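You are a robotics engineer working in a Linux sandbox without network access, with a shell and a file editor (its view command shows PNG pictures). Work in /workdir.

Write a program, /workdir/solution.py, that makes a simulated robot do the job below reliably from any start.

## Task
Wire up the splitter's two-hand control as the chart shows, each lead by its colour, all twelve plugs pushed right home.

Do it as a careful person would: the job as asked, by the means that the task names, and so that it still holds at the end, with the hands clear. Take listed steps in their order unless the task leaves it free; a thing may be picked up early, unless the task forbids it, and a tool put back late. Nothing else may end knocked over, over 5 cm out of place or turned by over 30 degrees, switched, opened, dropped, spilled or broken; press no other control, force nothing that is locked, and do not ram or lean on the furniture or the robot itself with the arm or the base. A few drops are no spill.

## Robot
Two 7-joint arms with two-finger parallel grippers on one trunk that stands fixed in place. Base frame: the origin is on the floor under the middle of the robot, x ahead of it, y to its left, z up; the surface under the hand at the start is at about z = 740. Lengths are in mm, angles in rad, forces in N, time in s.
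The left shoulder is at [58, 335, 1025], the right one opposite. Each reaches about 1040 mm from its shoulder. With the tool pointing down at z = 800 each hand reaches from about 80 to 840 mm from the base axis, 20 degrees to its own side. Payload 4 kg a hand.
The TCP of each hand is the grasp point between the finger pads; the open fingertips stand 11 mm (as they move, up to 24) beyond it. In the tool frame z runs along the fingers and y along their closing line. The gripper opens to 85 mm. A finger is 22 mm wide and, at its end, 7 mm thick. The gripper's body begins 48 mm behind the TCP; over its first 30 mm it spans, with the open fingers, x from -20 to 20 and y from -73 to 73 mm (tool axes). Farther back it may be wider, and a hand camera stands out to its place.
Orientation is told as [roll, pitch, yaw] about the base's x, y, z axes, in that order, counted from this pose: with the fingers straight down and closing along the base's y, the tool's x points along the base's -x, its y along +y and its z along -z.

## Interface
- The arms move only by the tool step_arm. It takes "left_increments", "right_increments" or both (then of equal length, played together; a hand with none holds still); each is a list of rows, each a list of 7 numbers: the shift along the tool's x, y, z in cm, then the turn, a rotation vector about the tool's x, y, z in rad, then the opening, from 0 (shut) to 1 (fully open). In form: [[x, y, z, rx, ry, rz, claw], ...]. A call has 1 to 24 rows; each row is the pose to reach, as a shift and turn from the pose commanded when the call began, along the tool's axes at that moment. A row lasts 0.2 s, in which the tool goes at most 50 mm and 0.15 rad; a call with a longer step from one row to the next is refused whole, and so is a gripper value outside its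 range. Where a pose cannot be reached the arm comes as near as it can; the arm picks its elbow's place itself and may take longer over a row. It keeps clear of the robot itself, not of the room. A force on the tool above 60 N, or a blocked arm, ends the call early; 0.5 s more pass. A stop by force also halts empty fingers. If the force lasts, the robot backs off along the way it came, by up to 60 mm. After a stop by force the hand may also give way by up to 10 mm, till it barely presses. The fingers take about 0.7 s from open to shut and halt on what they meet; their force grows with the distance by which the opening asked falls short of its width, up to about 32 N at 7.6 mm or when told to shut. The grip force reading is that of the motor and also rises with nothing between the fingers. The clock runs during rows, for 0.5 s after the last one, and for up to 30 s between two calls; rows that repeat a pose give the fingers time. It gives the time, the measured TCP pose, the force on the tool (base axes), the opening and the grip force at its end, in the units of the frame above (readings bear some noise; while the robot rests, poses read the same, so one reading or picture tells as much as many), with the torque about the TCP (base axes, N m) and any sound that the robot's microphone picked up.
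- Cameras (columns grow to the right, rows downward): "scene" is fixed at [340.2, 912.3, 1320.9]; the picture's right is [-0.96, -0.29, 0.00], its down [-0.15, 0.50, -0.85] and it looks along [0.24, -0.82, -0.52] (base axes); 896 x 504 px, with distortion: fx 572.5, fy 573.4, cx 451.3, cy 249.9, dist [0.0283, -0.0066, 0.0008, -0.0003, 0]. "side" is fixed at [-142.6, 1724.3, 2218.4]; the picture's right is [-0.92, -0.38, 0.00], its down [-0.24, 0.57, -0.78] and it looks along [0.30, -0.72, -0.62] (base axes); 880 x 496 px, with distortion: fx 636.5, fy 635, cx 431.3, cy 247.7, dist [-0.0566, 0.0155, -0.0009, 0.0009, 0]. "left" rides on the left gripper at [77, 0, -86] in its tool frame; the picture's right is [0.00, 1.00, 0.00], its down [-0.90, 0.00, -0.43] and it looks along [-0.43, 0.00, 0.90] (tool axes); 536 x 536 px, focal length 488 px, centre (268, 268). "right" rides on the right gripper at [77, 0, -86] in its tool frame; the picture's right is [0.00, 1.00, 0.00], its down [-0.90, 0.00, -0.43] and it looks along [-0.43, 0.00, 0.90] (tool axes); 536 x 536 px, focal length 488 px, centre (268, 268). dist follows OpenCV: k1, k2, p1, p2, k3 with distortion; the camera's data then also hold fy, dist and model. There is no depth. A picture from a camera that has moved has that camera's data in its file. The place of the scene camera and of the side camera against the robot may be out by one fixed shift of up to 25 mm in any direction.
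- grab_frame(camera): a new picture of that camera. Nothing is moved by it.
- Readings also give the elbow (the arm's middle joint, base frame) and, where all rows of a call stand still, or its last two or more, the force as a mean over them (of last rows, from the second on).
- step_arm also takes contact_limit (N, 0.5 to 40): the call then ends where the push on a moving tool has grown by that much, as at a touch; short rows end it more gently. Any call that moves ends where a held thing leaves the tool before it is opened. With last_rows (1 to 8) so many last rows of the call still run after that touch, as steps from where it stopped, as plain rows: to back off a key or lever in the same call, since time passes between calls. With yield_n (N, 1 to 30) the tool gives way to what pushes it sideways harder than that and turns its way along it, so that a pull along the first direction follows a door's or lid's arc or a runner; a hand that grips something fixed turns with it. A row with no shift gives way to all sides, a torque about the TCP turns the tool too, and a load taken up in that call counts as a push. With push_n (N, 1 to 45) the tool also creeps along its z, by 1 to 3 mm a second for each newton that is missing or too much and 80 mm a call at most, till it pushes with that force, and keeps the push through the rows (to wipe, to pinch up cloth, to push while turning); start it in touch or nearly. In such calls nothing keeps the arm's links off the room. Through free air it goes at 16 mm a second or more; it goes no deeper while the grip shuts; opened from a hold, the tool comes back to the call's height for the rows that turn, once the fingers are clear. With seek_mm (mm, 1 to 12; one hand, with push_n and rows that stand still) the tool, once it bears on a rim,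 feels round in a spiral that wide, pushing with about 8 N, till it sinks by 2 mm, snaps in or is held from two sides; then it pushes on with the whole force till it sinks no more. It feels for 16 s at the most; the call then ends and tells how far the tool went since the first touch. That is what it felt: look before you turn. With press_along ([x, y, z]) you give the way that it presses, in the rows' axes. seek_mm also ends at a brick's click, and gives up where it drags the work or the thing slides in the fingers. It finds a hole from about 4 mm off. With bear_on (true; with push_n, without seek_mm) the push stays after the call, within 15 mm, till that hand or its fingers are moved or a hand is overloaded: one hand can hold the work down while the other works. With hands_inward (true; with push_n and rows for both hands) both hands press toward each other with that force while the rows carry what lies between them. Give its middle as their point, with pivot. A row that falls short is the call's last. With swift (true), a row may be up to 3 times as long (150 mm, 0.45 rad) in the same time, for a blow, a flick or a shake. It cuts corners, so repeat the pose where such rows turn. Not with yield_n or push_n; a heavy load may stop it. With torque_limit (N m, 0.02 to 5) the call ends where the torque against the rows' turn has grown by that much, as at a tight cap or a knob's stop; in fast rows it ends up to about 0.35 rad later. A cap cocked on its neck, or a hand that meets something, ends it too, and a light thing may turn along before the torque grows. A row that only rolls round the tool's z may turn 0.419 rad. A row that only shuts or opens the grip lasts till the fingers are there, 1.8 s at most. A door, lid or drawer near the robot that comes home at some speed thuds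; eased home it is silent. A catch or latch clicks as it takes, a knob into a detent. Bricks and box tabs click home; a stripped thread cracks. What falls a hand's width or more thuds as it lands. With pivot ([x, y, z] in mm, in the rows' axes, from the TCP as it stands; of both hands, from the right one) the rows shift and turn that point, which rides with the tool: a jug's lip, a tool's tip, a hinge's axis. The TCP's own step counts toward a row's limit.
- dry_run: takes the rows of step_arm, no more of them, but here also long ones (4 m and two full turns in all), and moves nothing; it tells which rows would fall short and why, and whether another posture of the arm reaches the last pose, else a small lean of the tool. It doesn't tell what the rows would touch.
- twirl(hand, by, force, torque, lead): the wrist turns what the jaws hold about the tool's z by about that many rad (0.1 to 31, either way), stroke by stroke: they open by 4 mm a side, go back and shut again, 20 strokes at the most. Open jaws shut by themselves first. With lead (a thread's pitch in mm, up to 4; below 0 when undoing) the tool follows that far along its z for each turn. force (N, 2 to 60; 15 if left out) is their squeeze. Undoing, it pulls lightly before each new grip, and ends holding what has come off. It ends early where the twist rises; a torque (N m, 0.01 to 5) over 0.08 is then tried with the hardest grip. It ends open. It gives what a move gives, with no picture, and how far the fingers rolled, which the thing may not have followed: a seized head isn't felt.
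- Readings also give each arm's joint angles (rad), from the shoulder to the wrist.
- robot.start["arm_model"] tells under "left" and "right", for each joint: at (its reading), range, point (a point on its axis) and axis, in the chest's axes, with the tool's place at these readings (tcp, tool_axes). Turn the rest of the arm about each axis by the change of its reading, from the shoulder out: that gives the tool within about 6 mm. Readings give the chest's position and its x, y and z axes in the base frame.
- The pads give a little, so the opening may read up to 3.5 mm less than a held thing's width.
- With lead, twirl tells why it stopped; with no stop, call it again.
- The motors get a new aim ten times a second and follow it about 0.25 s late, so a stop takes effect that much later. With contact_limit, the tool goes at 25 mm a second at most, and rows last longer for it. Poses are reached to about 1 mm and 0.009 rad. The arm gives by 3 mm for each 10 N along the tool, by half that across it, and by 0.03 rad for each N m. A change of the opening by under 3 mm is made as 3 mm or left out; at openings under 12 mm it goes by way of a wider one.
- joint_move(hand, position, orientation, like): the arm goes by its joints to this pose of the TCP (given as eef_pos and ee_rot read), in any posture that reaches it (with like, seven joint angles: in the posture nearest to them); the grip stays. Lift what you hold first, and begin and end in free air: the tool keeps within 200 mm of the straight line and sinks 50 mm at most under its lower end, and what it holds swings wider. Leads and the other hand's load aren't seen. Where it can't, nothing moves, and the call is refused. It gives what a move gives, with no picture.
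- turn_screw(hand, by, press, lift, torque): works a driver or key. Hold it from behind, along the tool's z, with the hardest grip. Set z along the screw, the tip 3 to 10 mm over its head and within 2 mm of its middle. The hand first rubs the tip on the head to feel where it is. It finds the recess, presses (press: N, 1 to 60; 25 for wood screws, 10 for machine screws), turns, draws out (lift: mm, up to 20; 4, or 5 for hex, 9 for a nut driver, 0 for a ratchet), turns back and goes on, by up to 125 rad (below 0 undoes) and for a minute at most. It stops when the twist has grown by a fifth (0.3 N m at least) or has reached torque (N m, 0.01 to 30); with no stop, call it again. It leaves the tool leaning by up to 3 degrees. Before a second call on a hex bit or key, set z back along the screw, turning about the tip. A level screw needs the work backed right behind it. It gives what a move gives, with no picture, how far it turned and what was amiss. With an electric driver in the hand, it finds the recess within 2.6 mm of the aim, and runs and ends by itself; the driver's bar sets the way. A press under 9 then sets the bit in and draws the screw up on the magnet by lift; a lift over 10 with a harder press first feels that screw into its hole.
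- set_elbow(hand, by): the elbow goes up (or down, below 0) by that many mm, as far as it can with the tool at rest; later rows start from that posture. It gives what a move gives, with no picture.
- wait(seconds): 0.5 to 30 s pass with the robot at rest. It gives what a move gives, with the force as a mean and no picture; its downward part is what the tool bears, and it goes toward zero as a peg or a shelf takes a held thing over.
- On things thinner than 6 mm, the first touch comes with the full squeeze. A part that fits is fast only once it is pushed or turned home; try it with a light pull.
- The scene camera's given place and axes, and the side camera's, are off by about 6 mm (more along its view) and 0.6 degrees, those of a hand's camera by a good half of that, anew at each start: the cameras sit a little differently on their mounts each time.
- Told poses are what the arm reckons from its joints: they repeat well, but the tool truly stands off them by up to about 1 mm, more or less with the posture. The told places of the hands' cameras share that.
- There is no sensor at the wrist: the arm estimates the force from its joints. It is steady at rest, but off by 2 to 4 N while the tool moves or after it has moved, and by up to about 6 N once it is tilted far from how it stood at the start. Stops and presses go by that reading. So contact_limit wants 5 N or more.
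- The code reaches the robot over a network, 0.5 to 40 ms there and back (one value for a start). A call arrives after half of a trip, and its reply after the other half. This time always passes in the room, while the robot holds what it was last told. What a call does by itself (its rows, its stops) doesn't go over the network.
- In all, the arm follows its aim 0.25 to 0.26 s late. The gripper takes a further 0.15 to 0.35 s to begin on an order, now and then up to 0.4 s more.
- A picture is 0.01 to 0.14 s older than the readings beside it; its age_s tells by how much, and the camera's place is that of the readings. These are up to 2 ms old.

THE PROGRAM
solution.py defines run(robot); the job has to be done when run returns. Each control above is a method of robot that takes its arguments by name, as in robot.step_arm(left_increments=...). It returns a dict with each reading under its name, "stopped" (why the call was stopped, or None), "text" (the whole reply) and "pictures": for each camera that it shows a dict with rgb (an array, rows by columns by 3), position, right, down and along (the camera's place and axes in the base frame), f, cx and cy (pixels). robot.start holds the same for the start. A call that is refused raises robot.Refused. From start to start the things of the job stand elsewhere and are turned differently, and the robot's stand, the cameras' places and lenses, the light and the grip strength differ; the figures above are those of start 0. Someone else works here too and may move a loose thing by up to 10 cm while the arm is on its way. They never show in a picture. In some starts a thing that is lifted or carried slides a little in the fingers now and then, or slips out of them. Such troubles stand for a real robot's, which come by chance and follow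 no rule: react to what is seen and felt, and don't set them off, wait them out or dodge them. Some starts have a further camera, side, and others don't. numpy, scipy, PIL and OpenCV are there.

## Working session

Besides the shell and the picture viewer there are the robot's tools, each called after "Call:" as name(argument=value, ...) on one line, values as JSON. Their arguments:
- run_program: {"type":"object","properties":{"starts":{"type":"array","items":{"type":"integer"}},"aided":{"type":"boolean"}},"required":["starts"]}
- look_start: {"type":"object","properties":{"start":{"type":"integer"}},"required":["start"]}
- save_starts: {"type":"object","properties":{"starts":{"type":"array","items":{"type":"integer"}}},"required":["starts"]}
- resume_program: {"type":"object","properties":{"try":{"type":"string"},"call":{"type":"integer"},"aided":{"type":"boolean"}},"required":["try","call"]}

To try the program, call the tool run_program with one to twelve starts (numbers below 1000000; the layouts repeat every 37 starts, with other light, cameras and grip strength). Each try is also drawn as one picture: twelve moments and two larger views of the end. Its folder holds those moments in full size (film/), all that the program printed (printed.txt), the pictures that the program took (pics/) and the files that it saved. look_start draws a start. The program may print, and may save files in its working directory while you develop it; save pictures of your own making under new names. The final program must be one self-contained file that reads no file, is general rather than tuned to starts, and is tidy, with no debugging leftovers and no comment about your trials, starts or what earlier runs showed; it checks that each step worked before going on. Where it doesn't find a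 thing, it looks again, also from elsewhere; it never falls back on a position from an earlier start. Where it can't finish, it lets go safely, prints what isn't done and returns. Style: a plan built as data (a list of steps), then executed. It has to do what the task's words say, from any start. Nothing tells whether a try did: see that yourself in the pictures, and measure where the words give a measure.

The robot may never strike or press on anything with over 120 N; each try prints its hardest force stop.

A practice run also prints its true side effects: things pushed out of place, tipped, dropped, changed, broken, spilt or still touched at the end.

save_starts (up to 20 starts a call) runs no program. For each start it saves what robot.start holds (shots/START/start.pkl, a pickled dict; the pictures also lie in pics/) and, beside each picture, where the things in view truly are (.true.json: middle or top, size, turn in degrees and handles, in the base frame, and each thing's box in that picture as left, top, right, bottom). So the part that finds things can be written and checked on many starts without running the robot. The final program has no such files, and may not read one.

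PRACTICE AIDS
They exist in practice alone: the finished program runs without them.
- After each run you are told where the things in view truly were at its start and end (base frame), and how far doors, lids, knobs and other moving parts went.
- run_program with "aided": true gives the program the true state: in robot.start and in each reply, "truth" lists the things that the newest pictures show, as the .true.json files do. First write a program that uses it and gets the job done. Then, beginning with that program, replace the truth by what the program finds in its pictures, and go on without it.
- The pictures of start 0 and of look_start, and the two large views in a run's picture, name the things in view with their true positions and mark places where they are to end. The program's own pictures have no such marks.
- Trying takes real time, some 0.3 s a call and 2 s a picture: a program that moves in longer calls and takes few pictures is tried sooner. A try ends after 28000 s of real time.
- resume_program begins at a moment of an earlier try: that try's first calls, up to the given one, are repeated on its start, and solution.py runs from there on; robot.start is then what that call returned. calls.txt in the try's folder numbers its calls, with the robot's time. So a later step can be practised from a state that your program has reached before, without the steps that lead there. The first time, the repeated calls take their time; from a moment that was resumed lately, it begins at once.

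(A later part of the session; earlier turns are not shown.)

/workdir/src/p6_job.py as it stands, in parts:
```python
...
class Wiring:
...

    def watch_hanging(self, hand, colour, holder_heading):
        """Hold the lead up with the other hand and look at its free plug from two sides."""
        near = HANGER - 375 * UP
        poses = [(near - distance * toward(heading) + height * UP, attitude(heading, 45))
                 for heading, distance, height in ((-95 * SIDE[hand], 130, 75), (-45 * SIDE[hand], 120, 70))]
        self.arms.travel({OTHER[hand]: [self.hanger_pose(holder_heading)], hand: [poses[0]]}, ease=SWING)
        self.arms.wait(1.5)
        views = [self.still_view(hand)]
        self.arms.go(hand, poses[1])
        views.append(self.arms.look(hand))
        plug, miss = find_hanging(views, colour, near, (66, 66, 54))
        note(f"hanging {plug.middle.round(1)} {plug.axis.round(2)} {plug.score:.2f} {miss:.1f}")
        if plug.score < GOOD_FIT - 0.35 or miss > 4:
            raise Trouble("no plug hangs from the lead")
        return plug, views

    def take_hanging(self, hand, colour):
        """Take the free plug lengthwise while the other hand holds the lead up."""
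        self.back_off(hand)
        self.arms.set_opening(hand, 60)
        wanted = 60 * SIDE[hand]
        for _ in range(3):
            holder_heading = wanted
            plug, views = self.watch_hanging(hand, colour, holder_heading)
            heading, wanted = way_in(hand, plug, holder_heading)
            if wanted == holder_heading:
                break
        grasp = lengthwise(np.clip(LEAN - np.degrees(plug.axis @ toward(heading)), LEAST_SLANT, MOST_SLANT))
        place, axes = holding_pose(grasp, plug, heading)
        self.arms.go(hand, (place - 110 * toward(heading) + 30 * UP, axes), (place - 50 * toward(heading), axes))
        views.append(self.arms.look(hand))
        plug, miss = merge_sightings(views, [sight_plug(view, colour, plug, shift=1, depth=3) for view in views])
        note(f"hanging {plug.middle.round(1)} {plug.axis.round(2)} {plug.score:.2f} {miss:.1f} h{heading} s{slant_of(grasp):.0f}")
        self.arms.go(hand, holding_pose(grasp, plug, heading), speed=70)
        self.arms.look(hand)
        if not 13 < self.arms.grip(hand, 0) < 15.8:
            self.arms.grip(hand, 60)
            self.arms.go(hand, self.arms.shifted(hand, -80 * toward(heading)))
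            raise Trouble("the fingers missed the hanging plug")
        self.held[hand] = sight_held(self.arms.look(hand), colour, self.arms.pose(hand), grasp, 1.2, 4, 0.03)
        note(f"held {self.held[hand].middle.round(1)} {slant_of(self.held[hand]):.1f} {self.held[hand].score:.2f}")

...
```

```bash
cd /workdir; tail -qn1 runs/012_start*/log.txt | cut -c1-60; cut -c1-200 runs/012_start0/log.txt | grep -v -e still_view -e look_from -e swing_to | sed 's/take_hanging/th/; s/watch_hanging/wh/' | head -75
```

```text
#126 plug_in t=195/278 r [471,-266,1020] F[0,-2,-1] op28.5 j
>> PRINT white lead: the plug did not go home
>> [583.34  50.25 738.4    0.  ]
#20 pick_up t=48/38 l [660,384,896] F[0,-1,2] op85.1 j[-0.5,1.2,-1.4,1.1,-2.0,-1.6,0.1]  
#21 pic left pick_up [630,337,747]y-123t90 [612,308,747]y-123t90
#22 pick_up t=50/40 l [632,337,843] F[1,-1,2] op28.1 j[-0.5,1.3,-1.4,1.3,-1.9,-1.5,-0.1]  
#23 pic left pick_up [630,337,747]y-123t90 [612,308,747]y-123t90
#24 pick_up t=51/41 l [633,336,788] F[2,0,-1] op28.1 j[-0.5,1.3,-1.4,1.3,-1.9,-1.4,-0.2]  
#25 pick_up/feel t=53/42 l [632,337,766] F[2,0,2] op28.1 j[-0.5,1.4,-1.3,1.3,-1.8,-1.4,-0.2]  
#26 pick_up/grip t=54/43 l [632,337,766] F[2,0,2] op14.4 j[-0.5,1.4,-1.3,1.3,-1.8,-1.4,-0.2]  
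#27 pick_up/lift t=58/51 l [585,352,1230] F[2,1,-1] op14.4 j[-1.0,0.8,-2.0,1.2,-2.2,-1.5,-0.2]  
#28 th/wh t=62/59 l [446,42,1304] F[3,2,-1] op14.4 j[-0.7,0.7,-2.2,1.5,-2.3,-1.1,-0.3] | r [482,-129,1004] F[1,0,-1] op60.3 j[-0.7,1.5,-2.1,1.7,-2.1,-1.3,0.5]  
#29 th/wh/wait t=64/62   
#47 th/wh t=82/94 r [385,-84,999] F[2,-2,-1] op59.9 j[-1.1,0.2,-1.8,2.4,-1.9,-0.0,-1.0]  
#48 pic right th/wh [453,30,1292]y-150t35 [494,-19,927]y60t17
>> hanging [493.6 -19.3 926.8] [-0.18 -0.22 -0.96] 1.86 0.2
#49 th/wh t=85/101 l [485,48,1304] F[2,1,2] op14.4 j[-0.3,1.0,-2.2,0.8,-2.4,-1.7,0.6] | r [482,-130,1005] F[0,0,1] op60.3 j[-0.7,1.4,-2.0,1.7,-2.2,-1.3,0.6]  
#50 th/wh/wait t=87/102   
#54 th/wh t=92/107 r [386,-85,999] F[2,-1,-1] op60.3 j[-1.2,0.2,-1.8,2.4,-2.2,-0.0,-0.7]  
#55 pic right th/wh [480,34,1292]y165t35 [494,-19,927]y60t17
>> hanging [493.3 -19.5 926.7] [-0.19 -0.24 -0.95] 2.01 0.4
#56 th/wh t=96/115 l [429,25,1305] F[0,3,-1] op14.4 j[-0.9,0.3,-2.2,1.6,-2.2,-1.1,-0.9] | r [482,-129,1005] F[0,1,-1] op60.3 j[-0.7,1.3,-1.9,1.7,-2.3,-1.2,0.6]  
#57 th/wh/wait t=98/119   
#63 th/wh t=104/128 r [386,-85,998] F[1,-1,-1] op60.3 j[-1.2,0.2,-1.8,2.4,-2.2,-0.0,-0.7]  
#64 pic right th/wh [441,17,1292]y-120t35 [500,-7,926]y90t18
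>> hanging [499.8  -6.9 926.5] [-0.04 -0.28 -0.96] 1.87 0.2
#65 th t=107/134 r [502,-65,944] F[1,-1,-1] op60.3 j[-0.4,1.1,-1.5,1.6,-2.3,-1.2,0.4]  
#66 pic right th [440,17,1292]y-120t35 [500,-7,926]y90t18
>> hanging [499.9  -7.  926.2] [-0.04 -0.28 -0.96] 1.86 0.5 h90 s39
#67 th t=109/137 r [501,-16,944] F[1,0,-1] op59.9 j[-0.3,1.1,-1.5,1.5,-2.3,-1.2,0.4]  
#68 pic right th [440,17,1292]y-120t35 [500,6,926]y91t17
#69 th/grip t=110/140 r [501,-16,944] F[1,-1,-1] op14.4 j[-0.3,1.1,-1.5,1.5,-2.3,-1.2,0.4]  
#70 pic right th [440,17,1292]y-120t35 [501,1,926]y92t19
>> held [-7.7 -0.  23.6] 38.0 1.68
#71 let_hang t=113/147 l [470,139,1115] F[2,2,3] op14.4 j[-0.8,1.4,-2.2,1.8,-2.2,-1.1,0.2] | r [461,-130,1114] F[1,0,-2] op14.4 j[-1.0,0.7,-1.9,1.9,-2.4,-0.9,-0.1]  
#72 let_hang t=115/152 l [471,20,971] F[1,2,1] op14.4 j[-0.6,1.9,-2.0,2.0,-1.9,-0.8,0.4] | r [446,-42,1304] F[1,-1,-2] op14.4 j[-0.9,0.6,-2.1,1.5,-2.5,-1.0,-0.1]  
#73 let_hang/grip t=118/155 l [470,20,971] F[2,2,1] op59.9 j[-0.6,1.9,-2.0,2.0,-1.9,-0.8,0.4]  
#74 let_hang t=119/158 l [470,110,971] F[-1,0,2] op59.9 j[-0.8,2.0,-2.0,1.9,-2.1,-1.0,0.6]  
#75 th/wh t=121/161 l [481,130,1006] F[0,0,0] op59.9 j[-0.7,1.4,-2.0,1.7,-2.2,-1.3,0.5] | r [446,-42,1304] F[1,-1,-1] op14.4 j[-0.9,0.6,-2.1,1.5,-2.5,-1.0,-0.1]  
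#76 th/wh/wait t=123/163   
#80 th/wh t=128/168 l [385,84,1001] F[1,1,0] op59.9 j[-1.2,0.2,-1.8,2.4,-2.1,-0.0,-0.8]  
#81 pic left th/wh [450,11,967]y136t27 [459,-22,1298]y61t13
>> hanging [467.4  33.7 954.4] [-0.22  0.07 -0.97] 1.00 2.7
>> PRINT white lead: no plug hangs from the lead
#82 th/wh t=131/174 l [481,130,1005] F[1,-1,0] op59.9 j[-0.7,1.4,-1.9,1.7,-2.3,-1.2,0.6] | r [446,-42,1304] F[2,-1,-1] op14.4 j[-0.9,0.6,-2.1,1.5,-2.5,-1.0,-0.1]  
#83 th/wh/wait t=133/175   
#87 th/wh t=138/181 l [385,86,1000] F[2,1,0] op59.9 j[-1.2,0.2,-1.8,2.4,-2.2,-0.0,-0.6]  
#88 pic left th/wh [450,11,967]y136t27 [459,-22,1298]y61t13
>> hanging [458.6  59.2 972.8] [-0.21 -0.2  -0.96] 0.83 0.8
>> PRINT white lead: no plug hangs from the lead
#89 th/wh t=141/187 l [481,129,1005] F[1,-1,1] op59.9 j[-0.7,1.3,-1.9,1.7,-2.3,-1.2,0.6] | r [446,-42,1304] F[2,-2,-1] op14.4 j[-0.9,0.6,-2.1,1.5,-2.5,-1.0,-0.1]  
#90 th/wh/wait t=143/189   
#94 th/wh t=147/195 l [385,85,1000] F[2,2,-1] op59.9 j[-1.2,0.2,-1.8,2.4,-2.2,-0.0,-0.6]  
#95 pic left th/wh [450,11,967]y136t27 [459,-21,1298]y61t13
>> hanging [450.   11.2 966. ] [-0.18 -0.41 -0.9 ] 1.34 0.5
#96 th t=150/200 l [424,70,980] F[2,1,1] op59.9 j[-0.8,1.1,-1.7,2.1,-2.3,-0.6,-0.2]  
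#97 pic left th [450,11,967]y136t27 [459,-22,1298]y61t13
>> hanging [450.   10.5 965.8] [-0.17 -0.41 -0.9 ] 1.34 0.3 h-60 s27
#98 th t=152/203 l [448,26,980] F[0,1,0] op59.9 j[-0.6,1.0,-1.6,2.0,-2.3,-0.6,-0.2]  
#99 pic left th [450,11,967]y136t27 [459,-21,1298]y61t13
#100 th/grip t=153/205 l [448,26,980] F[0,1,0] op14.8 j[-0.6,1.0,-1.6,2.0,-2.3,-0.6,-0.2]  
#101 pic left th [450,11,966]y137t27 [459,-21,1298]y61t13
>> held [-0.5  0.  20.5] 24.8 1.00
#102 plug_in t=156/212 l [690,76,876] F[2,2,1] op14.8 j[-0.1,1.0,-0.9,1.4,-2.1,-0.8,-0.7] | r [573,-149,949] F[2,-2,-1] op14.4 j[-0.6,0.7,-1.2,1.9,-2.1,-0.5,-0.4]  
#103 pic left plug_in [698,72,858]y169t2 [589,-136,934]y41t8
>> again [-0.6  0.  22.1] 24.4 0.94
>> mouth C [0.5 0.2 0. ]
#104 plug_in t=158/216 l [690,76,845] F[2,2,2] op14.8 j[-0.1,1.0,-0.9,1.4,-2.0,-0.8,-0.7]  
#105 pic left plug_in [698,72,827]y169t2 [589,-136,934]y41t8
#106 plug_in t=162/224 l [690,75,830] F[2,2,1] op14.8 j[-0.1,1.0,-0.9,1.5,-2.0,-0.7,-0.8] stopped in row 3 (left hand): it sank and bears again, or is held from two sides; the commanded pose is now th
   {"left joints allow a turn about the tool's z of": [3.84, -2.967], 'the left tool went since the first touch': [-0.4, 0.0, -9.1], 'stopped in row 3 (left hand)': 'it sank and bears again, or is hel
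>> pushed C [-0.8 -0.3 12. ] ['snap']
#107 pic left plug_in [699,71,812]y169t0 [589,-136,934]y41t8
#108 plug_in/grip t=163/226 l [690,75,830] F[2,2,1] op28.5 j[-0.1,1.0,-0.9,1.5,-2.0,-0.7,-0.8]  
#109 plug_in t=165/228 l [667,87,883] F[2,2,-2] op28.5 j[-0.1,0.9,-0.9,1.5,-2.0,-0.8,-0.7]  
#110 plug_in t=167/231 l [470,272,1019] F[3,0,0] op28.5 j[-1.1,0.5,-1.6,1.9,-2.5,-1.0,-0.3]  
#111 plug_in t=169/236 r [565,-76,855] F[1,-2,-2] op14.4 j[0.0,0.7,-0.7,2.1,-1.1,-0.5,-1.9]  
```

```bash
cd /workdir && ls && wc -l src/*.py dev/*.py && cat dev/build.sh
```

```text
__pycache__
dev
pics
runs
shots
solution.py
src
start0
view
  158 src/p1_geom.py
  106 src/p2_board.py
   40 src/p3_chart.py
  180 src/p4_plug.py
  118 src/p5_robot.py
  293 src/p6_job.py
   61 dev/base0.py
   59 dev/base1.py
   17 dev/geo.py
   25 dev/hook.py
   21 dev/kin.py
   19 dev/lib.py
    7 dev/m_one.py
   16 dev/m_survey.py
   13 dev/mont.py
   24 dev/ortho.py
   43 dev/sim.py
   15 dev/t1.py
   18 dev/t2.py
    6 dev/t3.py
   14 dev/t4.py
   26 dev/t5.py
    7 dev/t6.py
   19 dev/t7.py
   20 dev/tile.py
 1325 total
#!/bin/bash
# build.sh [main.py]  : dev build;  build.sh final : final
cd /workdir
if [ "$1" = final ]; then cat src/p*.py > solution.py; else cat src/p*.py dev/hook.py $1 > solution.py; fi
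python -m py_compile solution.py && wc -l solution.py
```

```bash
cd /workdir && cat src/p1_geom.py src/p2_board.py
```

```text
from itertools import combinations, permutations, product

import cv2
import numpy as np
from scipy.interpolate import make_interp_spline
from scipy.optimize import least_squares, linear_sum_assignment
from scipy.spatial.transform import Rotation, Slerp

# ------------------------------------------------------------------ the parts (mm)

TABLE_Z = 740.0
DEVICES = ("LEFT HAND", "STOP", "VALVE", "MOTOR", "RAM LIMIT", "RIGHT HAND")
PORTS = tuple("ABCDEF")
# The mouths of the sockets in the board's frame: backward, to the left, above the bench.
SOCKETS = {name: np.array([0.0, 195.0 - 78 * i, 44.0]) for i, name in enumerate(DEVICES)}
SOCKETS.update({name: np.array([116.0, 105.0 - 42 * i, 61.0]) for i, name in enumerate(PORTS)})
# The housings on the board: from and to backward, half width, height of the top.
HOUSINGS = ((-80, 16, 228, 40), (-76, -36, 220, 66), (66, 134, 131, 56))

# A plug by the distance from its tip: the pin's and the collar's ends, the middle, the radii.
PIN, COLLAR, MIDDLE, PLUG_RADIUS = 13.3, 20.2, 25.0, 7.45
PROFILE = np.array([(0, 3.2), (1, 4), (13.2, 4), (13.3, 7.45), (20.2, 7.45), (20.3, 7.15), (28, 6.7), (35.5, 7.1),
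                    (38.8, 6.2), (41, 4.15), (50.5, 2.9), (50.6, 2.15), (99, 2.15)])

# Hue and its tolerance (degrees) and the least saturation of each coloured lead.
HUES = {"red": (3, 9, 0.5), "orange": (22, 8, 0.6), "yellow": (51, 14, 0.5),
        "green": (128, 32, 0.36), "blue": (218, 20, 0.45)}
COLOURS = (*HUES, "white")

# ------------------------------------------------------------------ geometry

UP = np.array([0.0, 0.0, 1.0])
SIDE = {"left": 1, "right": -1}
OTHER = {"left": "right", "right": "left"}


def unit(v):
    v = np.asarray(v, float)
    return v / np.linalg.norm(v, axis=-1, keepdims=True)


def turn(vector):
    return Rotation.from_rotvec(vector).as_matrix()


def turn_between(a, b):
    """The rotation vector, in the axes of a, that takes orientation a to b."""
    return Rotation.from_matrix(a.T @ b).as_rotvec()


def from_angles(angles):
    return Rotation.from_euler("xyz", angles).as_matrix() @ np.diag([-1.0, 1.0, -1.0])


def attitude(heading, lean=0.0, roll=0.0):
    """Tool axes with the fingers swung from straight down toward a heading (degrees)."""
    return from_angles(np.radians([0, -lean, heading])) @ turn([0, 0, np.radians(roll)])


def toward(heading):
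    return np.array([np.cos(np.radians(heading)), np.sin(np.radians(heading)), 0.0])


def heading_of(vector):
    return np.degrees(np.arctan2(vector[1], vector[0]))


def ramp(value, low, high):
    return np.clip((value - low) / (high - low), 0, 1)


def sample(image, pixels):
    """An image's values at any array of (column, row); zero outside of it."""
    flat = np.nan_to_num(pixels, nan=-9).clip(-9, 9999).astype(np.float32).reshape(-1, 2)
    count = len(flat)
    grid = np.resize(flat, (count // 1024 + 1, 1024, 2))
    values = cv2.remap(image, grid, None, cv2.INTER_LINEAR)
    return values.reshape(-1, *image.shape[2:])[:count].reshape(pixels.shape[:-1] + image.shape[2:])


class View:
    """One picture of a hand camera; mount is the camera's shift and turn on its bracket."""

    def __init__(self, hand, picture, mount):
        self.hand = hand
        self.rgb = np.asarray(picture["rgb"], np.float32) / 255
        self.f = float(picture["f"])
        self.centre = np.array([picture["cx"], picture["cy"]], float) - 0.5
        told = np.column_stack([picture[k] for k in ("right", "down", "along")])
        self.told = np.array(picture["position"], float), Rotation.from_matrix(told).as_matrix()
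        self.place(mount)
        self.masks, self.slopes = {}, None

    def place(self, mount):
        position, axes = self.told
        self.position, self.axes = position + axes @ mount[:3], axes @ turn(mount[3:])

    def project(self, points):
        local = (points - self.position) @ self.axes
        return self.centre + self.f * local[..., :2] / np.maximum(local[..., 2:], 1e-3)

    def on_level(self, pixels, z):
        """Where the rays of these pixels meet a level plane."""
        rays = np.concatenate([(pixels - self.centre) / self.f, np.ones_like(pixels[..., :1])], -1) @ self.axes.T
        return self.position + rays * (z - self.position[2]) / np.minimum(rays[..., 2:], -1e-3)

    def sees(self, points, margin=0):
        pixels = self.project(points)
        return ((pixels >= margin) & (pixels < np.array(self.rgb.shape[1::-1]) - 1 - margin)).all(-1)

    def gray(self):
        return cv2.cvtColor(self.rgb, cv2.COLOR_RGB2GRAY)

    def edges(self):
        """The products xx, xy and yy of the picture's slopes, scaled by the steepest slope close by."""
        if self.slopes is None:
            soft = cv2.GaussianBlur(np.sqrt(self.rgb + 0.01), (0, 0), 0.9)
            dx, dy = (cv2.Sobel(soft, -1, *order, scale=1 / 8) for order in ((1, 0), (0, 1)))
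            slopes = np.dstack([(a * b).sum(-1) for a, b in ((dx, dx), (dx, dy), (dy, dy))])
            steepest = cv2.blur(cv2.dilate(np.sqrt(slopes[..., 0] + slopes[..., 2]), np.ones((3, 3))), (3, 3))
            self.slopes = slopes / (steepest[..., None] + 0.012) ** 2
        return self.slopes

    def mask(self, colour):
        """How much each pixel looks like a lead of that colour, from 0 to 1."""
        if colour not in self.masks:
            hue, sat, val = cv2.split(cv2.cvtColor(cv2.GaussianBlur(self.rgb, (0, 0), 0.7), cv2.COLOR_RGB2HSV))
            if colour == "white":
                usual = np.median(val)
                found = ramp(sat, 0.27, 0.19) * ramp(val, 1.1 * usual, 1.45 * usual)
            else:
                middle, width, least = HUES[colour]
                off = np.abs((hue - middle + 180) % 360 - 180)
                found = ramp(off, width + 3, width - 3) * ramp(sat, least - 0.08, least + 0.05) * ramp(val, 0.06, 0.13)
            self.masks[colour] = found.astype(np.float32)
        return self.masks[colour]


def plane_grid(low, high, z, step):
    """Points of a level plane; the first index runs along x and the second along y."""
    x, y = np.meshgrid(np.arange(low[0], high[0], step), np.arange(low[1], high[1], step), indexing="ij")
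    return np.stack([x, y, np.full_like(x, z, float)], -1)


def radii(half, step):
    span = np.arange(-half, half + 1) * step
    return np.hypot(*np.meshgrid(span, span))



def peaks(scores, count, apart):
    """The (row, column) of an image's highest places that lie apart from each other."""
    scores, found = scores.copy(), []
    for _ in range(count):
        row, column = np.unravel_index(scores.argmax(), scores.shape)
        found.append((row, column))
        cv2.circle(scores, (int(column), int(row)), int(apart), -9, -1)
    return found

# ------------------------------------------------------------------ seeing the board


class Board:
    """The mounting plate, with its origin on the bench under the middle of the devices' sockets."""

    def __init__(self, pose):
        self.pose = np.array(pose, float)
        self.origin, self.axes = self.pose[:3], turn([0, 0, self.pose[3]])
        self.heading = np.degrees(self.pose[3])

    def to_base(self, local):
        return self.origin + np.asarray(local, float) @ self.axes.T

    def to_local(self, points):
        return (points - self.origin) @ self.axes

    def socket(self, name):
        return self.to_base(SOCKETS[name])

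    def height(self, points, margin=0.0):
        """The z of the bench or of the housing at these places."""
        local = self.to_local(points)
        top = np.zeros(local.shape[:-1])
        for front, back, half, height in HOUSINGS:
            over = ((local[..., 0] > front - margin) & (local[..., 0] < back + margin)
                    & (np.abs(local[..., 1]) < half + margin))
            top = np.maximum(top, over * height)
        return top + self.origin[2]


def find_board(views):
    """The board's rough pose from the pattern of its dark sockets and two coloured boxes, or None."""
    low, high, step = (300, -500), (950, 500), 2.0
    r = radii(8, step)
    inner, outer = r <= 8.5, (r > 12) & (r <= 16)
    spot = (outer / outer.sum() - inner / inner.sum()).astype(np.float32)

    def merged(z, feature):
        grid = plane_grid(low, high, TABLE_Z + z, step)
        return np.max([feature(v, v.project(grid)) * v.sees(grid, 15) for v in views], 0).astype(np.float32)

    def dark_spots(view, pixels):
        flat = np.log(sample(cv2.GaussianBlur(view.gray(), (0, 0), 1), pixels) + 0.03)
        return np.clip(cv2.filter2D(flat, -1, spot), 0, 1)

    rows = {z: merged(z, dark_spots) for z in {s[2] for s in SOCKETS.values()}}
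    cues = [(rows[s[2]], s) for s in SOCKETS.values()]
    for name, colour in (("STOP", "yellow"), ("MOTOR", "blue")):
        box = merged(40, lambda view, pixels: cv2.blur(sample(view.mask(colour), pixels), (31, 31)))
        cues.append((3 * box, SOCKETS[name] - [30, 0, 0]))
    best = (0, None)
    for yaw in np.radians(np.arange(-30, 30.1, 1)):
        total = 0
        for image, offset in cues:
            dx, dy = (turn([0, 0, yaw]) @ offset)[:2] / step
            total = total + cv2.warpAffine(image, np.float32([[1, 0, -dy], [0, 1, -dx]]), image.shape[::-1])
        i, j = np.unravel_index(total.argmax(), total.shape)
        if total[i, j] > best[0]:
            best = (total[i, j], [low[0] + i * step, low[1] + j * step, TABLE_Z, yaw])
    return Board(best[1]) if best[0] > 7 else None


def find_mouth(view, guess, reach):
    """The middle of the bright ring round a socket's hole near a guess, in its plane, or None."""
    step, half = 0.25, 34
    if not view.sees(guess, 25):
        return None
    span = reach + half * step
    grid = plane_grid(guess - span, guess + span, guess[2], step)
    flat = np.sqrt(sample(view.gray(), view.project(grid)))
    r = radii(half, step)
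    blur = max(0.45, 0.9 * np.linalg.norm(guess - view.position) / view.f)
    ring = np.exp(-0.5 * ((r - 4.9) / blur) ** 2) + 0.25 * ramp(r, 4.4, 5.4)
    match = cv2.matchTemplate(flat, ring.astype(np.float32), cv2.TM_CCOEFF_NORMED, mask=(r < 8).astype(np.float32))
    match = np.nan_to_num(match, posinf=0)
    i, j = np.unravel_index(match.argmax(), match.shape)
    return grid[i + half, j + half] if match[i, j] > 0.55 else None


def fit_board(views, board):
    """Fit the board's pose and both cameras' mounts to the sockets seen; None if too few are."""
    spread = np.tile([2.5, 2.5, 6, 0.005, 0.005, 0.005], 2)
    state = np.r_[board.pose, np.zeros(12)]

    def apply(state):
        mounts = {"left": state[4:10], "right": state[10:16]}
        for view in views:
            view.place(mounts[view.hand])
        return Board(state[:4]), mounts

    def misses(state):
        board, _ = apply(state)
        return np.concatenate([view.project(board.socket(name)) - pixel for view, name, pixel in seen])

    for reach in (9, 3):
        board, _ = apply(state)
        found = [(view, name, find_mouth(view, board.socket(name), reach)) for view in views for name in SOCKETS]
        seen = [(view, name, view.project(mouth)) for view, name, mouth in found if mouth is not None]
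        if min(sum(view.hand == hand for view, _, _ in seen) for hand in SIDE) < 10:
            return None
        state = least_squares(lambda s: np.r_[misses(s) / 1.5, s[4:] / spread, (s[2] - TABLE_Z) / 3], state,
                              loss="soft_l1", x_scale=np.r_[1, 1, 1, 0.003, spread]).x
    return apply(state) if np.median(np.abs(misses(state))) < 2 else None
```

```bash
cd /workdir && cat src/p4_plug.py
```

```text
# ------------------------------------------------------------------ seeing a plug


class Plug:
    """Where a plug is: its middle and the way that its pin points."""

    def __init__(self, middle, axis, score=0.0):
        self.middle, self.axis, self.score = np.array(middle, float), unit(axis), score

    def at(self, distance):
        """The point on the axis that far from the tip."""
        return self.middle + (MIDDLE - distance) * self.axis

    def into(self, place, axes):
        return Plug(axes.T @ (self.middle - place), axes.T @ self.axis, self.score)

    def out_of(self, place, axes):
        return Plug(place + axes @ self.middle, axes @ self.axis, self.score)


def radius(distance):
    return np.interp(distance, *PROFILE.T)


def outline():
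    """Pairs of near points along a plug's visible edges, as (from the tip, across, toward the eye)."""
    along = np.r_[2:13:2.0, 14.5, 16.5, 18.5, 22:39:2.0, 43:51:1.5]
    pairs = [[(s, side * radius(s), 0) for s in (at - 0.4, at + 0.4)] for at in along for side in (-1, 1)]
    for s, r, widest in ((0.5, 3.6, 0.9), (PIN, PLUG_RADIUS, 1.2), (COLLAR, 7.3, 1.2)):
        pairs += [[(s, r * np.sin(a), r * np.cos(a)) for a in (at - 0.05, at + 0.05)]
                  for at in np.linspace(-widest, widest, 8)]
    return np.array(pairs).transpose(1, 0, 2)


def colour_probes():
    """Points that should and should not show the lead's colour, and their weights."""
    inside = [(s, c, 3) for s in (24, 29, 34) for c in (-4.8, 0, 4.8)] + [(s, 0, 1) for s in (42, 46, 50, 54)]
    outside = [(s, c * (radius(s) + 3), 0) for s in (23, 29, 35, 47, 52) for c in (-1, 1)]
    outside += [(16, c, 5) for c in (-4, 0, 4)] + [(6, c, 0) for c in (-7.5, 7.5)] + [(s, 0, 2) for s in (-4, 3, 8)]
    weights = np.r_[np.full(len(inside), 1 / len(inside)), np.full(len(outside), -1 / len(outside))]
    return np.array(inside + outside, float), weights


GOOD_FIT = 1.65
OUTLINE = outline()
PROBES, PROBE_WEIGHTS = colour_probes()


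def plug_pixels(view, middles, axes, points):
    """The pixels of these model points for each of many plug poses."""
    across = unit(np.cross(axes, view.position - middles))
    frames = np.stack([-axes, across, np.cross(across, axes)], 1)
    return view.project(middles[:, None] + (points - [MIDDLE, 0, 0]) @ frames)


def colour_fit(view, colour, middles, axes):
    return sample(view.mask(colour), plug_pixels(view, middles, axes, PROBES)) @ PROBE_WEIGHTS


def edge_fit(view, middles, axes):
    first, second = (plug_pixels(view, middles, axes, points) for points in OUTLINE)
    tx, ty = np.moveaxis(unit(second - first + 1e-9), -1, 0)
    xx, xy, yy = np.moveaxis(sample(view.edges(), (first + second) / 2), -1, 0)
    crossing = np.clip(xx * ty * ty - 2 * xy * tx * ty + yy * tx * tx, 0, xx + yy)
    return 2 * (np.sqrt(crossing) - 0.7 * np.sqrt(xx + yy - crossing + 1e-9)).mean(-1)


def sight_plug(view, colour, guess, shift=2.0, depth=5.0, tilt=0.1, penalty=None):
    """The pose near a guess that fits one view best; shift, depth (mm) and tilt (rad) say how near."""
    random = np.random.default_rng(0)
    ray = unit(guess.middle - view.position)
    across = unit(np.cross(guess.axis, ray))
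    shifts, tilts = np.array([across, np.cross(across, ray), ray]), np.array([across, np.cross(across, guess.axis)])
    mean, cover = np.zeros(5), np.diag(np.array([shift, shift, depth, tilt, tilt]) ** 2)
    for _ in range(22):
        tries = np.vstack([mean, random.multivariate_normal(mean, cover, 180)])
        middles, axes = guess.middle + tries[:, :3] @ shifts, unit(guess.axis + tries[:, 3:] @ tilts)
        scores = colour_fit(view, colour, middles, axes) + edge_fit(view, middles, axes)
        order = np.argsort(-(scores - (penalty(middles, axes) if penalty else 0)))
        steps = tries[order[:22]] - mean
        mean, cover = mean + steps.mean(0), 0.25 * cover + 0.75 * steps.T @ steps / len(steps)
    return Plug(middles[order[0]], axes[order[0]], scores[order[0]])


def merge_sightings(views, plugs):
    """The one plug that several views show, and by how many mm they disagree."""
    pull, push, lean = np.zeros((3, 3)), np.zeros(3), np.zeros((3, 3))
    for view, plug in zip(views, plugs):
        distance, ray = np.linalg.norm(plug.middle - view.position), unit(plug.middle - view.position)
        across = unit(np.cross(plug.axis, ray))
        weight = (np.eye(3) - 0.94 * np.outer(ray, ray)) / distance ** 2
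        pull, push = pull + weight, push + weight @ plug.middle
        lean += (np.outer(across, across) + 0.02 * (np.eye(3) - np.outer(plug.axis, plug.axis))) / distance
    middle, axis = np.linalg.solve(pull, push), np.linalg.eigh(lean)[1][:, 0]
    miss = max(np.linalg.norm(np.cross(middle - v.position, unit(p.middle - v.position))) for v, p in zip(views, plugs))
    return Plug(middle, axis * np.sign(axis @ plugs[0].axis), min(plug.score for plug in plugs)), miss


def best_apart(middles, scores, count, apart):
    """The indices of the best scores whose places lie apart from each other."""
    scores, chosen = scores.copy(), []
    for _ in range(count):
        chosen.append(scores.argmax())
        scores[np.linalg.norm(middles - middles[chosen[-1]], axis=1) < apart] = -np.inf
    return chosen


def find_hanging(views, colour, near, reach):
    """The plug that hangs within reach of a place, pin down."""
    middles = near + np.stack(np.meshgrid(*[np.arange(-r, r + 1, 3.0) for r in reach]), -1).reshape(-1, 3)
    showing = np.min([sample(cv2.blur(v.mask(colour), (9, 9)), v.project(middles + 4 * UP)) for v in views], 0)
    middles = middles[np.argsort(-showing)[:max(50, min(4000, int((showing > 0.4).sum())))]]
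    leans = unit([(0, 0, -1)] + [0.3 * toward(heading) - UP for heading in range(0, 360, 60)])
    middles, axes = np.repeat(middles, len(leans), 0), np.tile(leans, (len(middles), 1))
    scores = np.mean([colour_fit(view, colour, middles, axes) for view in views], 0)
    found = [merge_sightings(views, [sight_plug(view, colour, Plug(middles[i], axes[i])) for view in views])
             for i in best_apart(middles, scores, 3, 8)]
    return max(found, key=lambda f: f[0].score - 0.05 * f[1])



def find_lying(view, colour, board):
    """The plugs of a colour that lie on the bench or on the board, best first."""
    size, mask = int(10 * view.f / (view.position[2] - TABLE_Z)) | 1, view.mask(colour)
    blobs = cv2.blur(mask, (size, size)) - 0.8 * cv2.blur(mask, (4 * size + 1, 4 * size + 1))
    stride = max(2, size // 4)
    spots = stride * np.argwhere(blobs[::stride, ::stride] > 0.3)[:, ::-1].astype(float)
    low, high = (view.on_level(spots, TABLE_Z + PLUG_RADIUS + z) for z in (0, 40))
    bodies = np.where(board.height(high)[:, None] > TABLE_Z + 20, high, low)
    back, across, _ = board.to_local(bodies).T
    strengths = sample(blobs, spots) - 9.0 * ((bodies[:, 0] < 250) | (back > np.where(abs(across) < 330, 200, 330)))
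    bodies = bodies[np.argsort(-strengths)[:min(500, (strengths > 0).sum())]]
    if not len(bodies):
        return []
    ways = np.array([toward(heading) for heading in range(0, 360, 12)])
    axes = np.tile(ways, (len(bodies), 1))
    middles = np.repeat(bodies, len(ways), 0) + 4.5 * axes
    scores = colour_fit(view, colour, middles, axes) + 0.3 * edge_fit(view, middles, axes)
    found = []
    for i in best_apart(middles + 5 * axes, scores, 9, 10):
        z = middles[i, 2]
        found.append(sight_plug(view, colour, Plug(middles[i], axes[i]),
                                penalty=lambda m, a: ((m[:, 2] - z) / 25) ** 2 + (a[:, 2] / 0.6) ** 2))
    found.sort(key=lambda plug: -plug.score)
    return [plug for k, plug in enumerate(found) if plug.score > GOOD_FIT
            and all(np.linalg.norm(plug.middle - better.middle) > 11 for better in found[:k])]


def lying_grasps(view, plugs, board):
    """Ways to pinch these plugs from above, best first, as (cost, point, plug, opening, by the body)."""
    clutter = cv2.blur(np.max([view.mask(colour) for colour in COLOURS], 0), (3, 3))
    grasps = []
    for plug in plugs:
        across = unit(np.cross(UP, plug.axis))
        for distance, half, openings, price in ((29, 8.5, (28, 21), 0), (60, 5, (20, 15), 0.22)):
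            for opening, shift in product(openings, (0, -1, 1)):
                point = plug.at(distance) + shift * (opening / 2 - half - 1) * across
                sideways = [y for y in np.arange(-opening / 2 - 8, opening / 2 + 8.1)
                            if abs(y + (point - plug.middle) @ across) > half]
                swept = point + np.array([x * plug.axis + y * across for x in range(-12, 13, 3) for y in sideways])
                links = point + np.array([x * plug.axis + y * across for x in (-13, 13) for y in range(-36, 37, 12)])
                cost = price + sample(clutter, view.project(swept)).mean() + 0.02 * abs(shift) + 0.4 / opening
                cost += (board.height(links).max() > point[2] + 12) + 0.1 * (2.2 - plug.score) + abs(plug.axis[2]) / 3
                grasps.append((cost, point, plug, opening, price == 0))
    return sorted(grasps, key=lambda grasp: grasp[0])


def sight_held(view, colour, hand_pose, guess, along, aside, tilt):
    """The plug between shut fingers, in the tool's axes; along, aside (mm) and tilt (rad) are the guess's doubts."""
    place, axes = hand_pose
    normal = np.cross([0, 1, 0], guess.axis)

    def penalty(middles, ways):
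        off, ways = (middles - place) @ axes - guess.middle, ways @ axes
        return 0.02 * ((off @ guess.axis / along) ** 2 + (off @ normal / aside) ** 2 + (off[:, 1] / 1.0) ** 2
                       + (ways @ normal / tilt) ** 2 + (ways[:, 1] / 0.02) ** 2)

    plug = sight_plug(view, colour, guess.out_of(place, axes), 2.0, aside, tilt, penalty).into(place, axes)
    return Plug(plug.middle * [1, 0, 1], plug.axis * [1, 0, 1], plug.score)
```

```bash
cd /workdir && cat src/p5_robot.py dev/hook.py dev/m_one.py
```

```text
# ------------------------------------------------------------------ moving the arms


class Trouble(Exception):
    """A step did not work out."""


class Arms:
    """Both arms, moved by poses in the base frame."""

    ROW_TIME, MOST_ROWS, FULL_OPENING = 0.2, 24, 85.0

    def __init__(self, robot):
        self.robot = robot
        self.state = dict(robot.start)
        self.aim = {hand: self.pose(hand) for hand in SIDE}
        self.claw = {hand: min(1.0, self.opening(hand) / self.FULL_OPENING) for hand in SIDE}
        self.mounts = {hand: np.zeros(6) for hand in SIDE}
        self.sounds = []

    def pose(self, hand):
        return np.array(self.state[hand + "_eef_pos"], float), from_angles(self.state[hand + "_ee_rot"])

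    def opening(self, hand):
        return float(self.state[hand + "_opening"])

    def force(self, hand):
        return np.array(self.state[hand + "_wrist_force"], float)

    def joints(self, hand):
        return np.array(self.state[hand + "_joint angles"], float)

    def call(self, control, **arguments):
        reply = getattr(self.robot, control)(**arguments)
        self.state.update(reply)
        if reply.get("heard"):
            self.sounds.append(str(reply["heard"]))
        return reply

    def wait(self, seconds):
        self.call("wait", seconds=seconds)

    def look(self, hand):
        return View(hand, self.robot.grab_frame(camera=hand)["pictures"][hand], self.mounts[hand])

    def rows(self, hand, poses):
        place, axes = self.aim[hand]
        return [[*map(float, axes.T @ (p - place) / 10), *map(float, turn_between(axes, r)), self.claw[hand]]
                for p, r in poses]

    def play(self, poses, **options):
        """Send each hand through its poses, one a row; returns why it was stopped, or None."""
        for first in range(0, len(next(iter(poses.values()))), self.MOST_ROWS):
            part = {hand: row[first:first + self.MOST_ROWS] for hand, row in poses.items()}
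            reply = self.call("step_arm", **{h + "_increments": self.rows(h, p) for h, p in part.items()}, **options)
            for hand in part:
                settled = reply["stopped"] or "push_n" in options
                self.aim[hand] = self.pose(hand) if settled else part[hand][-1]
            if reply["stopped"]:
                return reply["stopped"]
        return None

    def move(self, paths, speed=240.0, spin=0.7, ease=3, **options):
        """Take the hands together through their lists of (place, axes), evened out over that many rows."""
        legs = max(len(path) for path in paths.values())
        paths = {h: [self.aim[h], *path, *[path[-1]] * (legs - len(path))] for h, path in paths.items()}
        lasts = [max(max(np.linalg.norm(path[i + 1][0] - path[i][0]) / speed,
                         np.linalg.norm(turn_between(path[i][1], path[i + 1][1])) / spin, 1e-3)
                     for path in paths.values()) for i in range(legs)]
        marks = np.r_[0, np.cumsum(lasts)]
        count = int(np.ceil(marks[-1] / self.ROW_TIME))
        times = np.clip(np.arange(2 - ease, count + ease) / count, 0, 1) * marks[-1]
        poses = {}
        for hand, path in paths.items():
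            places = make_interp_spline(marks, [place for place, _ in path], k=1)(times)
            turns = Slerp(marks, Rotation.from_matrix([axes for _, axes in path]))(times)
            poses[hand] = [(places[i:i + ease].mean(0), turns[i:i + ease].mean().as_matrix())
                           for i in range(count + ease - 1)]
        return self.play(poses, **options)

    def travel(self, paths, **options):
        """A move through free air, which has to arrive."""
        stopped = self.move(paths, **options)
        short = [hand for hand in paths if np.linalg.norm(self.pose(hand)[0] - paths[hand][-1][0]) > 12
                 or np.linalg.norm(turn_between(self.pose(hand)[1], paths[hand][-1][1])) > 0.1]
        for hand in short:
            self.aim[hand] = self.pose(hand)
        if stopped or short:
            raise Trouble(stopped or f"the {short[0]} hand fell short of its aim")

    def go(self, hand, *path, **options):
        self.travel({hand: list(path)}, **options)

    def feel(self, hand, pose, limit):
        """Go slowly to a pose; True if something in the way pushed back that hard."""
        return bool(self.move({hand: [pose]}, speed=25, ease=1, contact_limit=limit))

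    def shifted(self, hand, shift):
        place, axes = self.aim[hand]
        return place + shift, axes

    def set_opening(self, hand, opening):
        """The opening that the fingers take with the next move."""
        self.claw[hand] = float(opening) / self.FULL_OPENING

    def grip(self, hand, opening):
        self.set_opening(hand, opening)
        self.play({hand: [self.aim[hand]]})
        return self.opening(hand)

    def swing_to(self, hand, place, axes, like):
        """Go by the joints to a pose, in the posture nearest to the given one."""
        angles = Rotation.from_matrix(axes @ np.diag([-1.0, 1.0, -1.0])).as_euler("xyz")
        self.call("joint_move", hand=hand, position=[*map(float, place)], orientation=[*map(float, angles)],
                  like=list(like))
        self.aim[hand] = self.pose(hand)


# ---- dev hook
import pickle, time, os, builtins, traceback
LOG=open('log.txt','a',buffering=1); T0=time.time()
def note(*a): LOG.write('>> '+' '.join(map(str,a))+'\n')
def print(*a): note('PRINT',*a); builtins.print(*a)
class Spy:
    def __init__(s,robot):
        s.r=robot; s.start=robot.start; s.Refused=robot.Refused; s.n=0; s.tag=''; s.last=dict(robot.start); s.truth=None; s.job=None; s.colour=''
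    def __getattr__(s,name):
        f=getattr(s.r,name)
        def g(**k):
            st=[x.name for x in traceback.extract_stack()[:-1]]; tag='/'.join(x for x in st[st.index('run')+1:] if x not in('look','call','play','move','travel','go','<listcomp>','wire','g','wrap'))
            o=f(**k); s.n+=1
            if name=='grab_frame':
                c=k['camera']; s.truth=o.get('truth'); p=dict(o['pictures'][c]); j=s.job
                pickle.dump({'cam':p,'hand':c,'st':{a:b for a,b in s.last.items() if a not in('pictures','truth','text','arm_model')},'truth':s.truth,'tag':tag,'colour':s.colour,'mount':j and j.arms.mounts.get(c),'board':j and j.board and j.board.pose,'held':j and {h:v and (v.middle,v.axis) for h,v in j.held.items()}},open(f'p{s.n:04d}_{c}.pkl','wb'))
                tr=' '.join(f"{[round(x) for x in t['centre']]}y{t['yaw']:.0f}t{t['tilt']}".replace(' ','') for t in s.truth or [] if t['name']==s.colour+' plug')
                LOG.write(f'#{s.n} pic {c} {tag} {tr}\n')
            elif name!='dry_run':
                s.last.update(o); hs=[h for h in SIDE if h+'_increments' in k or k.get('hand')==h]
                LOG.write(f"#{s.n} {tag} t={o['time']:.0f}/{time.time()-T0:.0f} "+' | '.join(f"{h[0]} {np.round(o[h+'_eef_pos']).astype(int).tolist()} F{np.round(o[h+'_wrist_force']).astype(int).tolist()} op{o[h+'_opening']} j{np.round(o[h+'_joint angles'],1).tolist()}".replace(', ',',') for h in hs)+' '+(o['stopped'] or '')[:140]+' '+str(o.get('heard') or '')+'\n')
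                if 'push_n' in k: LOG.write('   '+str({a:b for a,b in o.items() if not a.startswith(('left_','right_','chest')) and a not in('text','pictures','truth','time','stopped','heard')})[:300]+'\n')
            return o
        return g

def run(robot):
    spy=Spy(robot); w=Wiring(spy); spy.job=w
    w.park(); w.survey_board(); w.read_wiring(); note(w.board.pose.round(2))
    for c in ('white','red'):
        spy.colour=c; w.wire(c)
    w.park()
```

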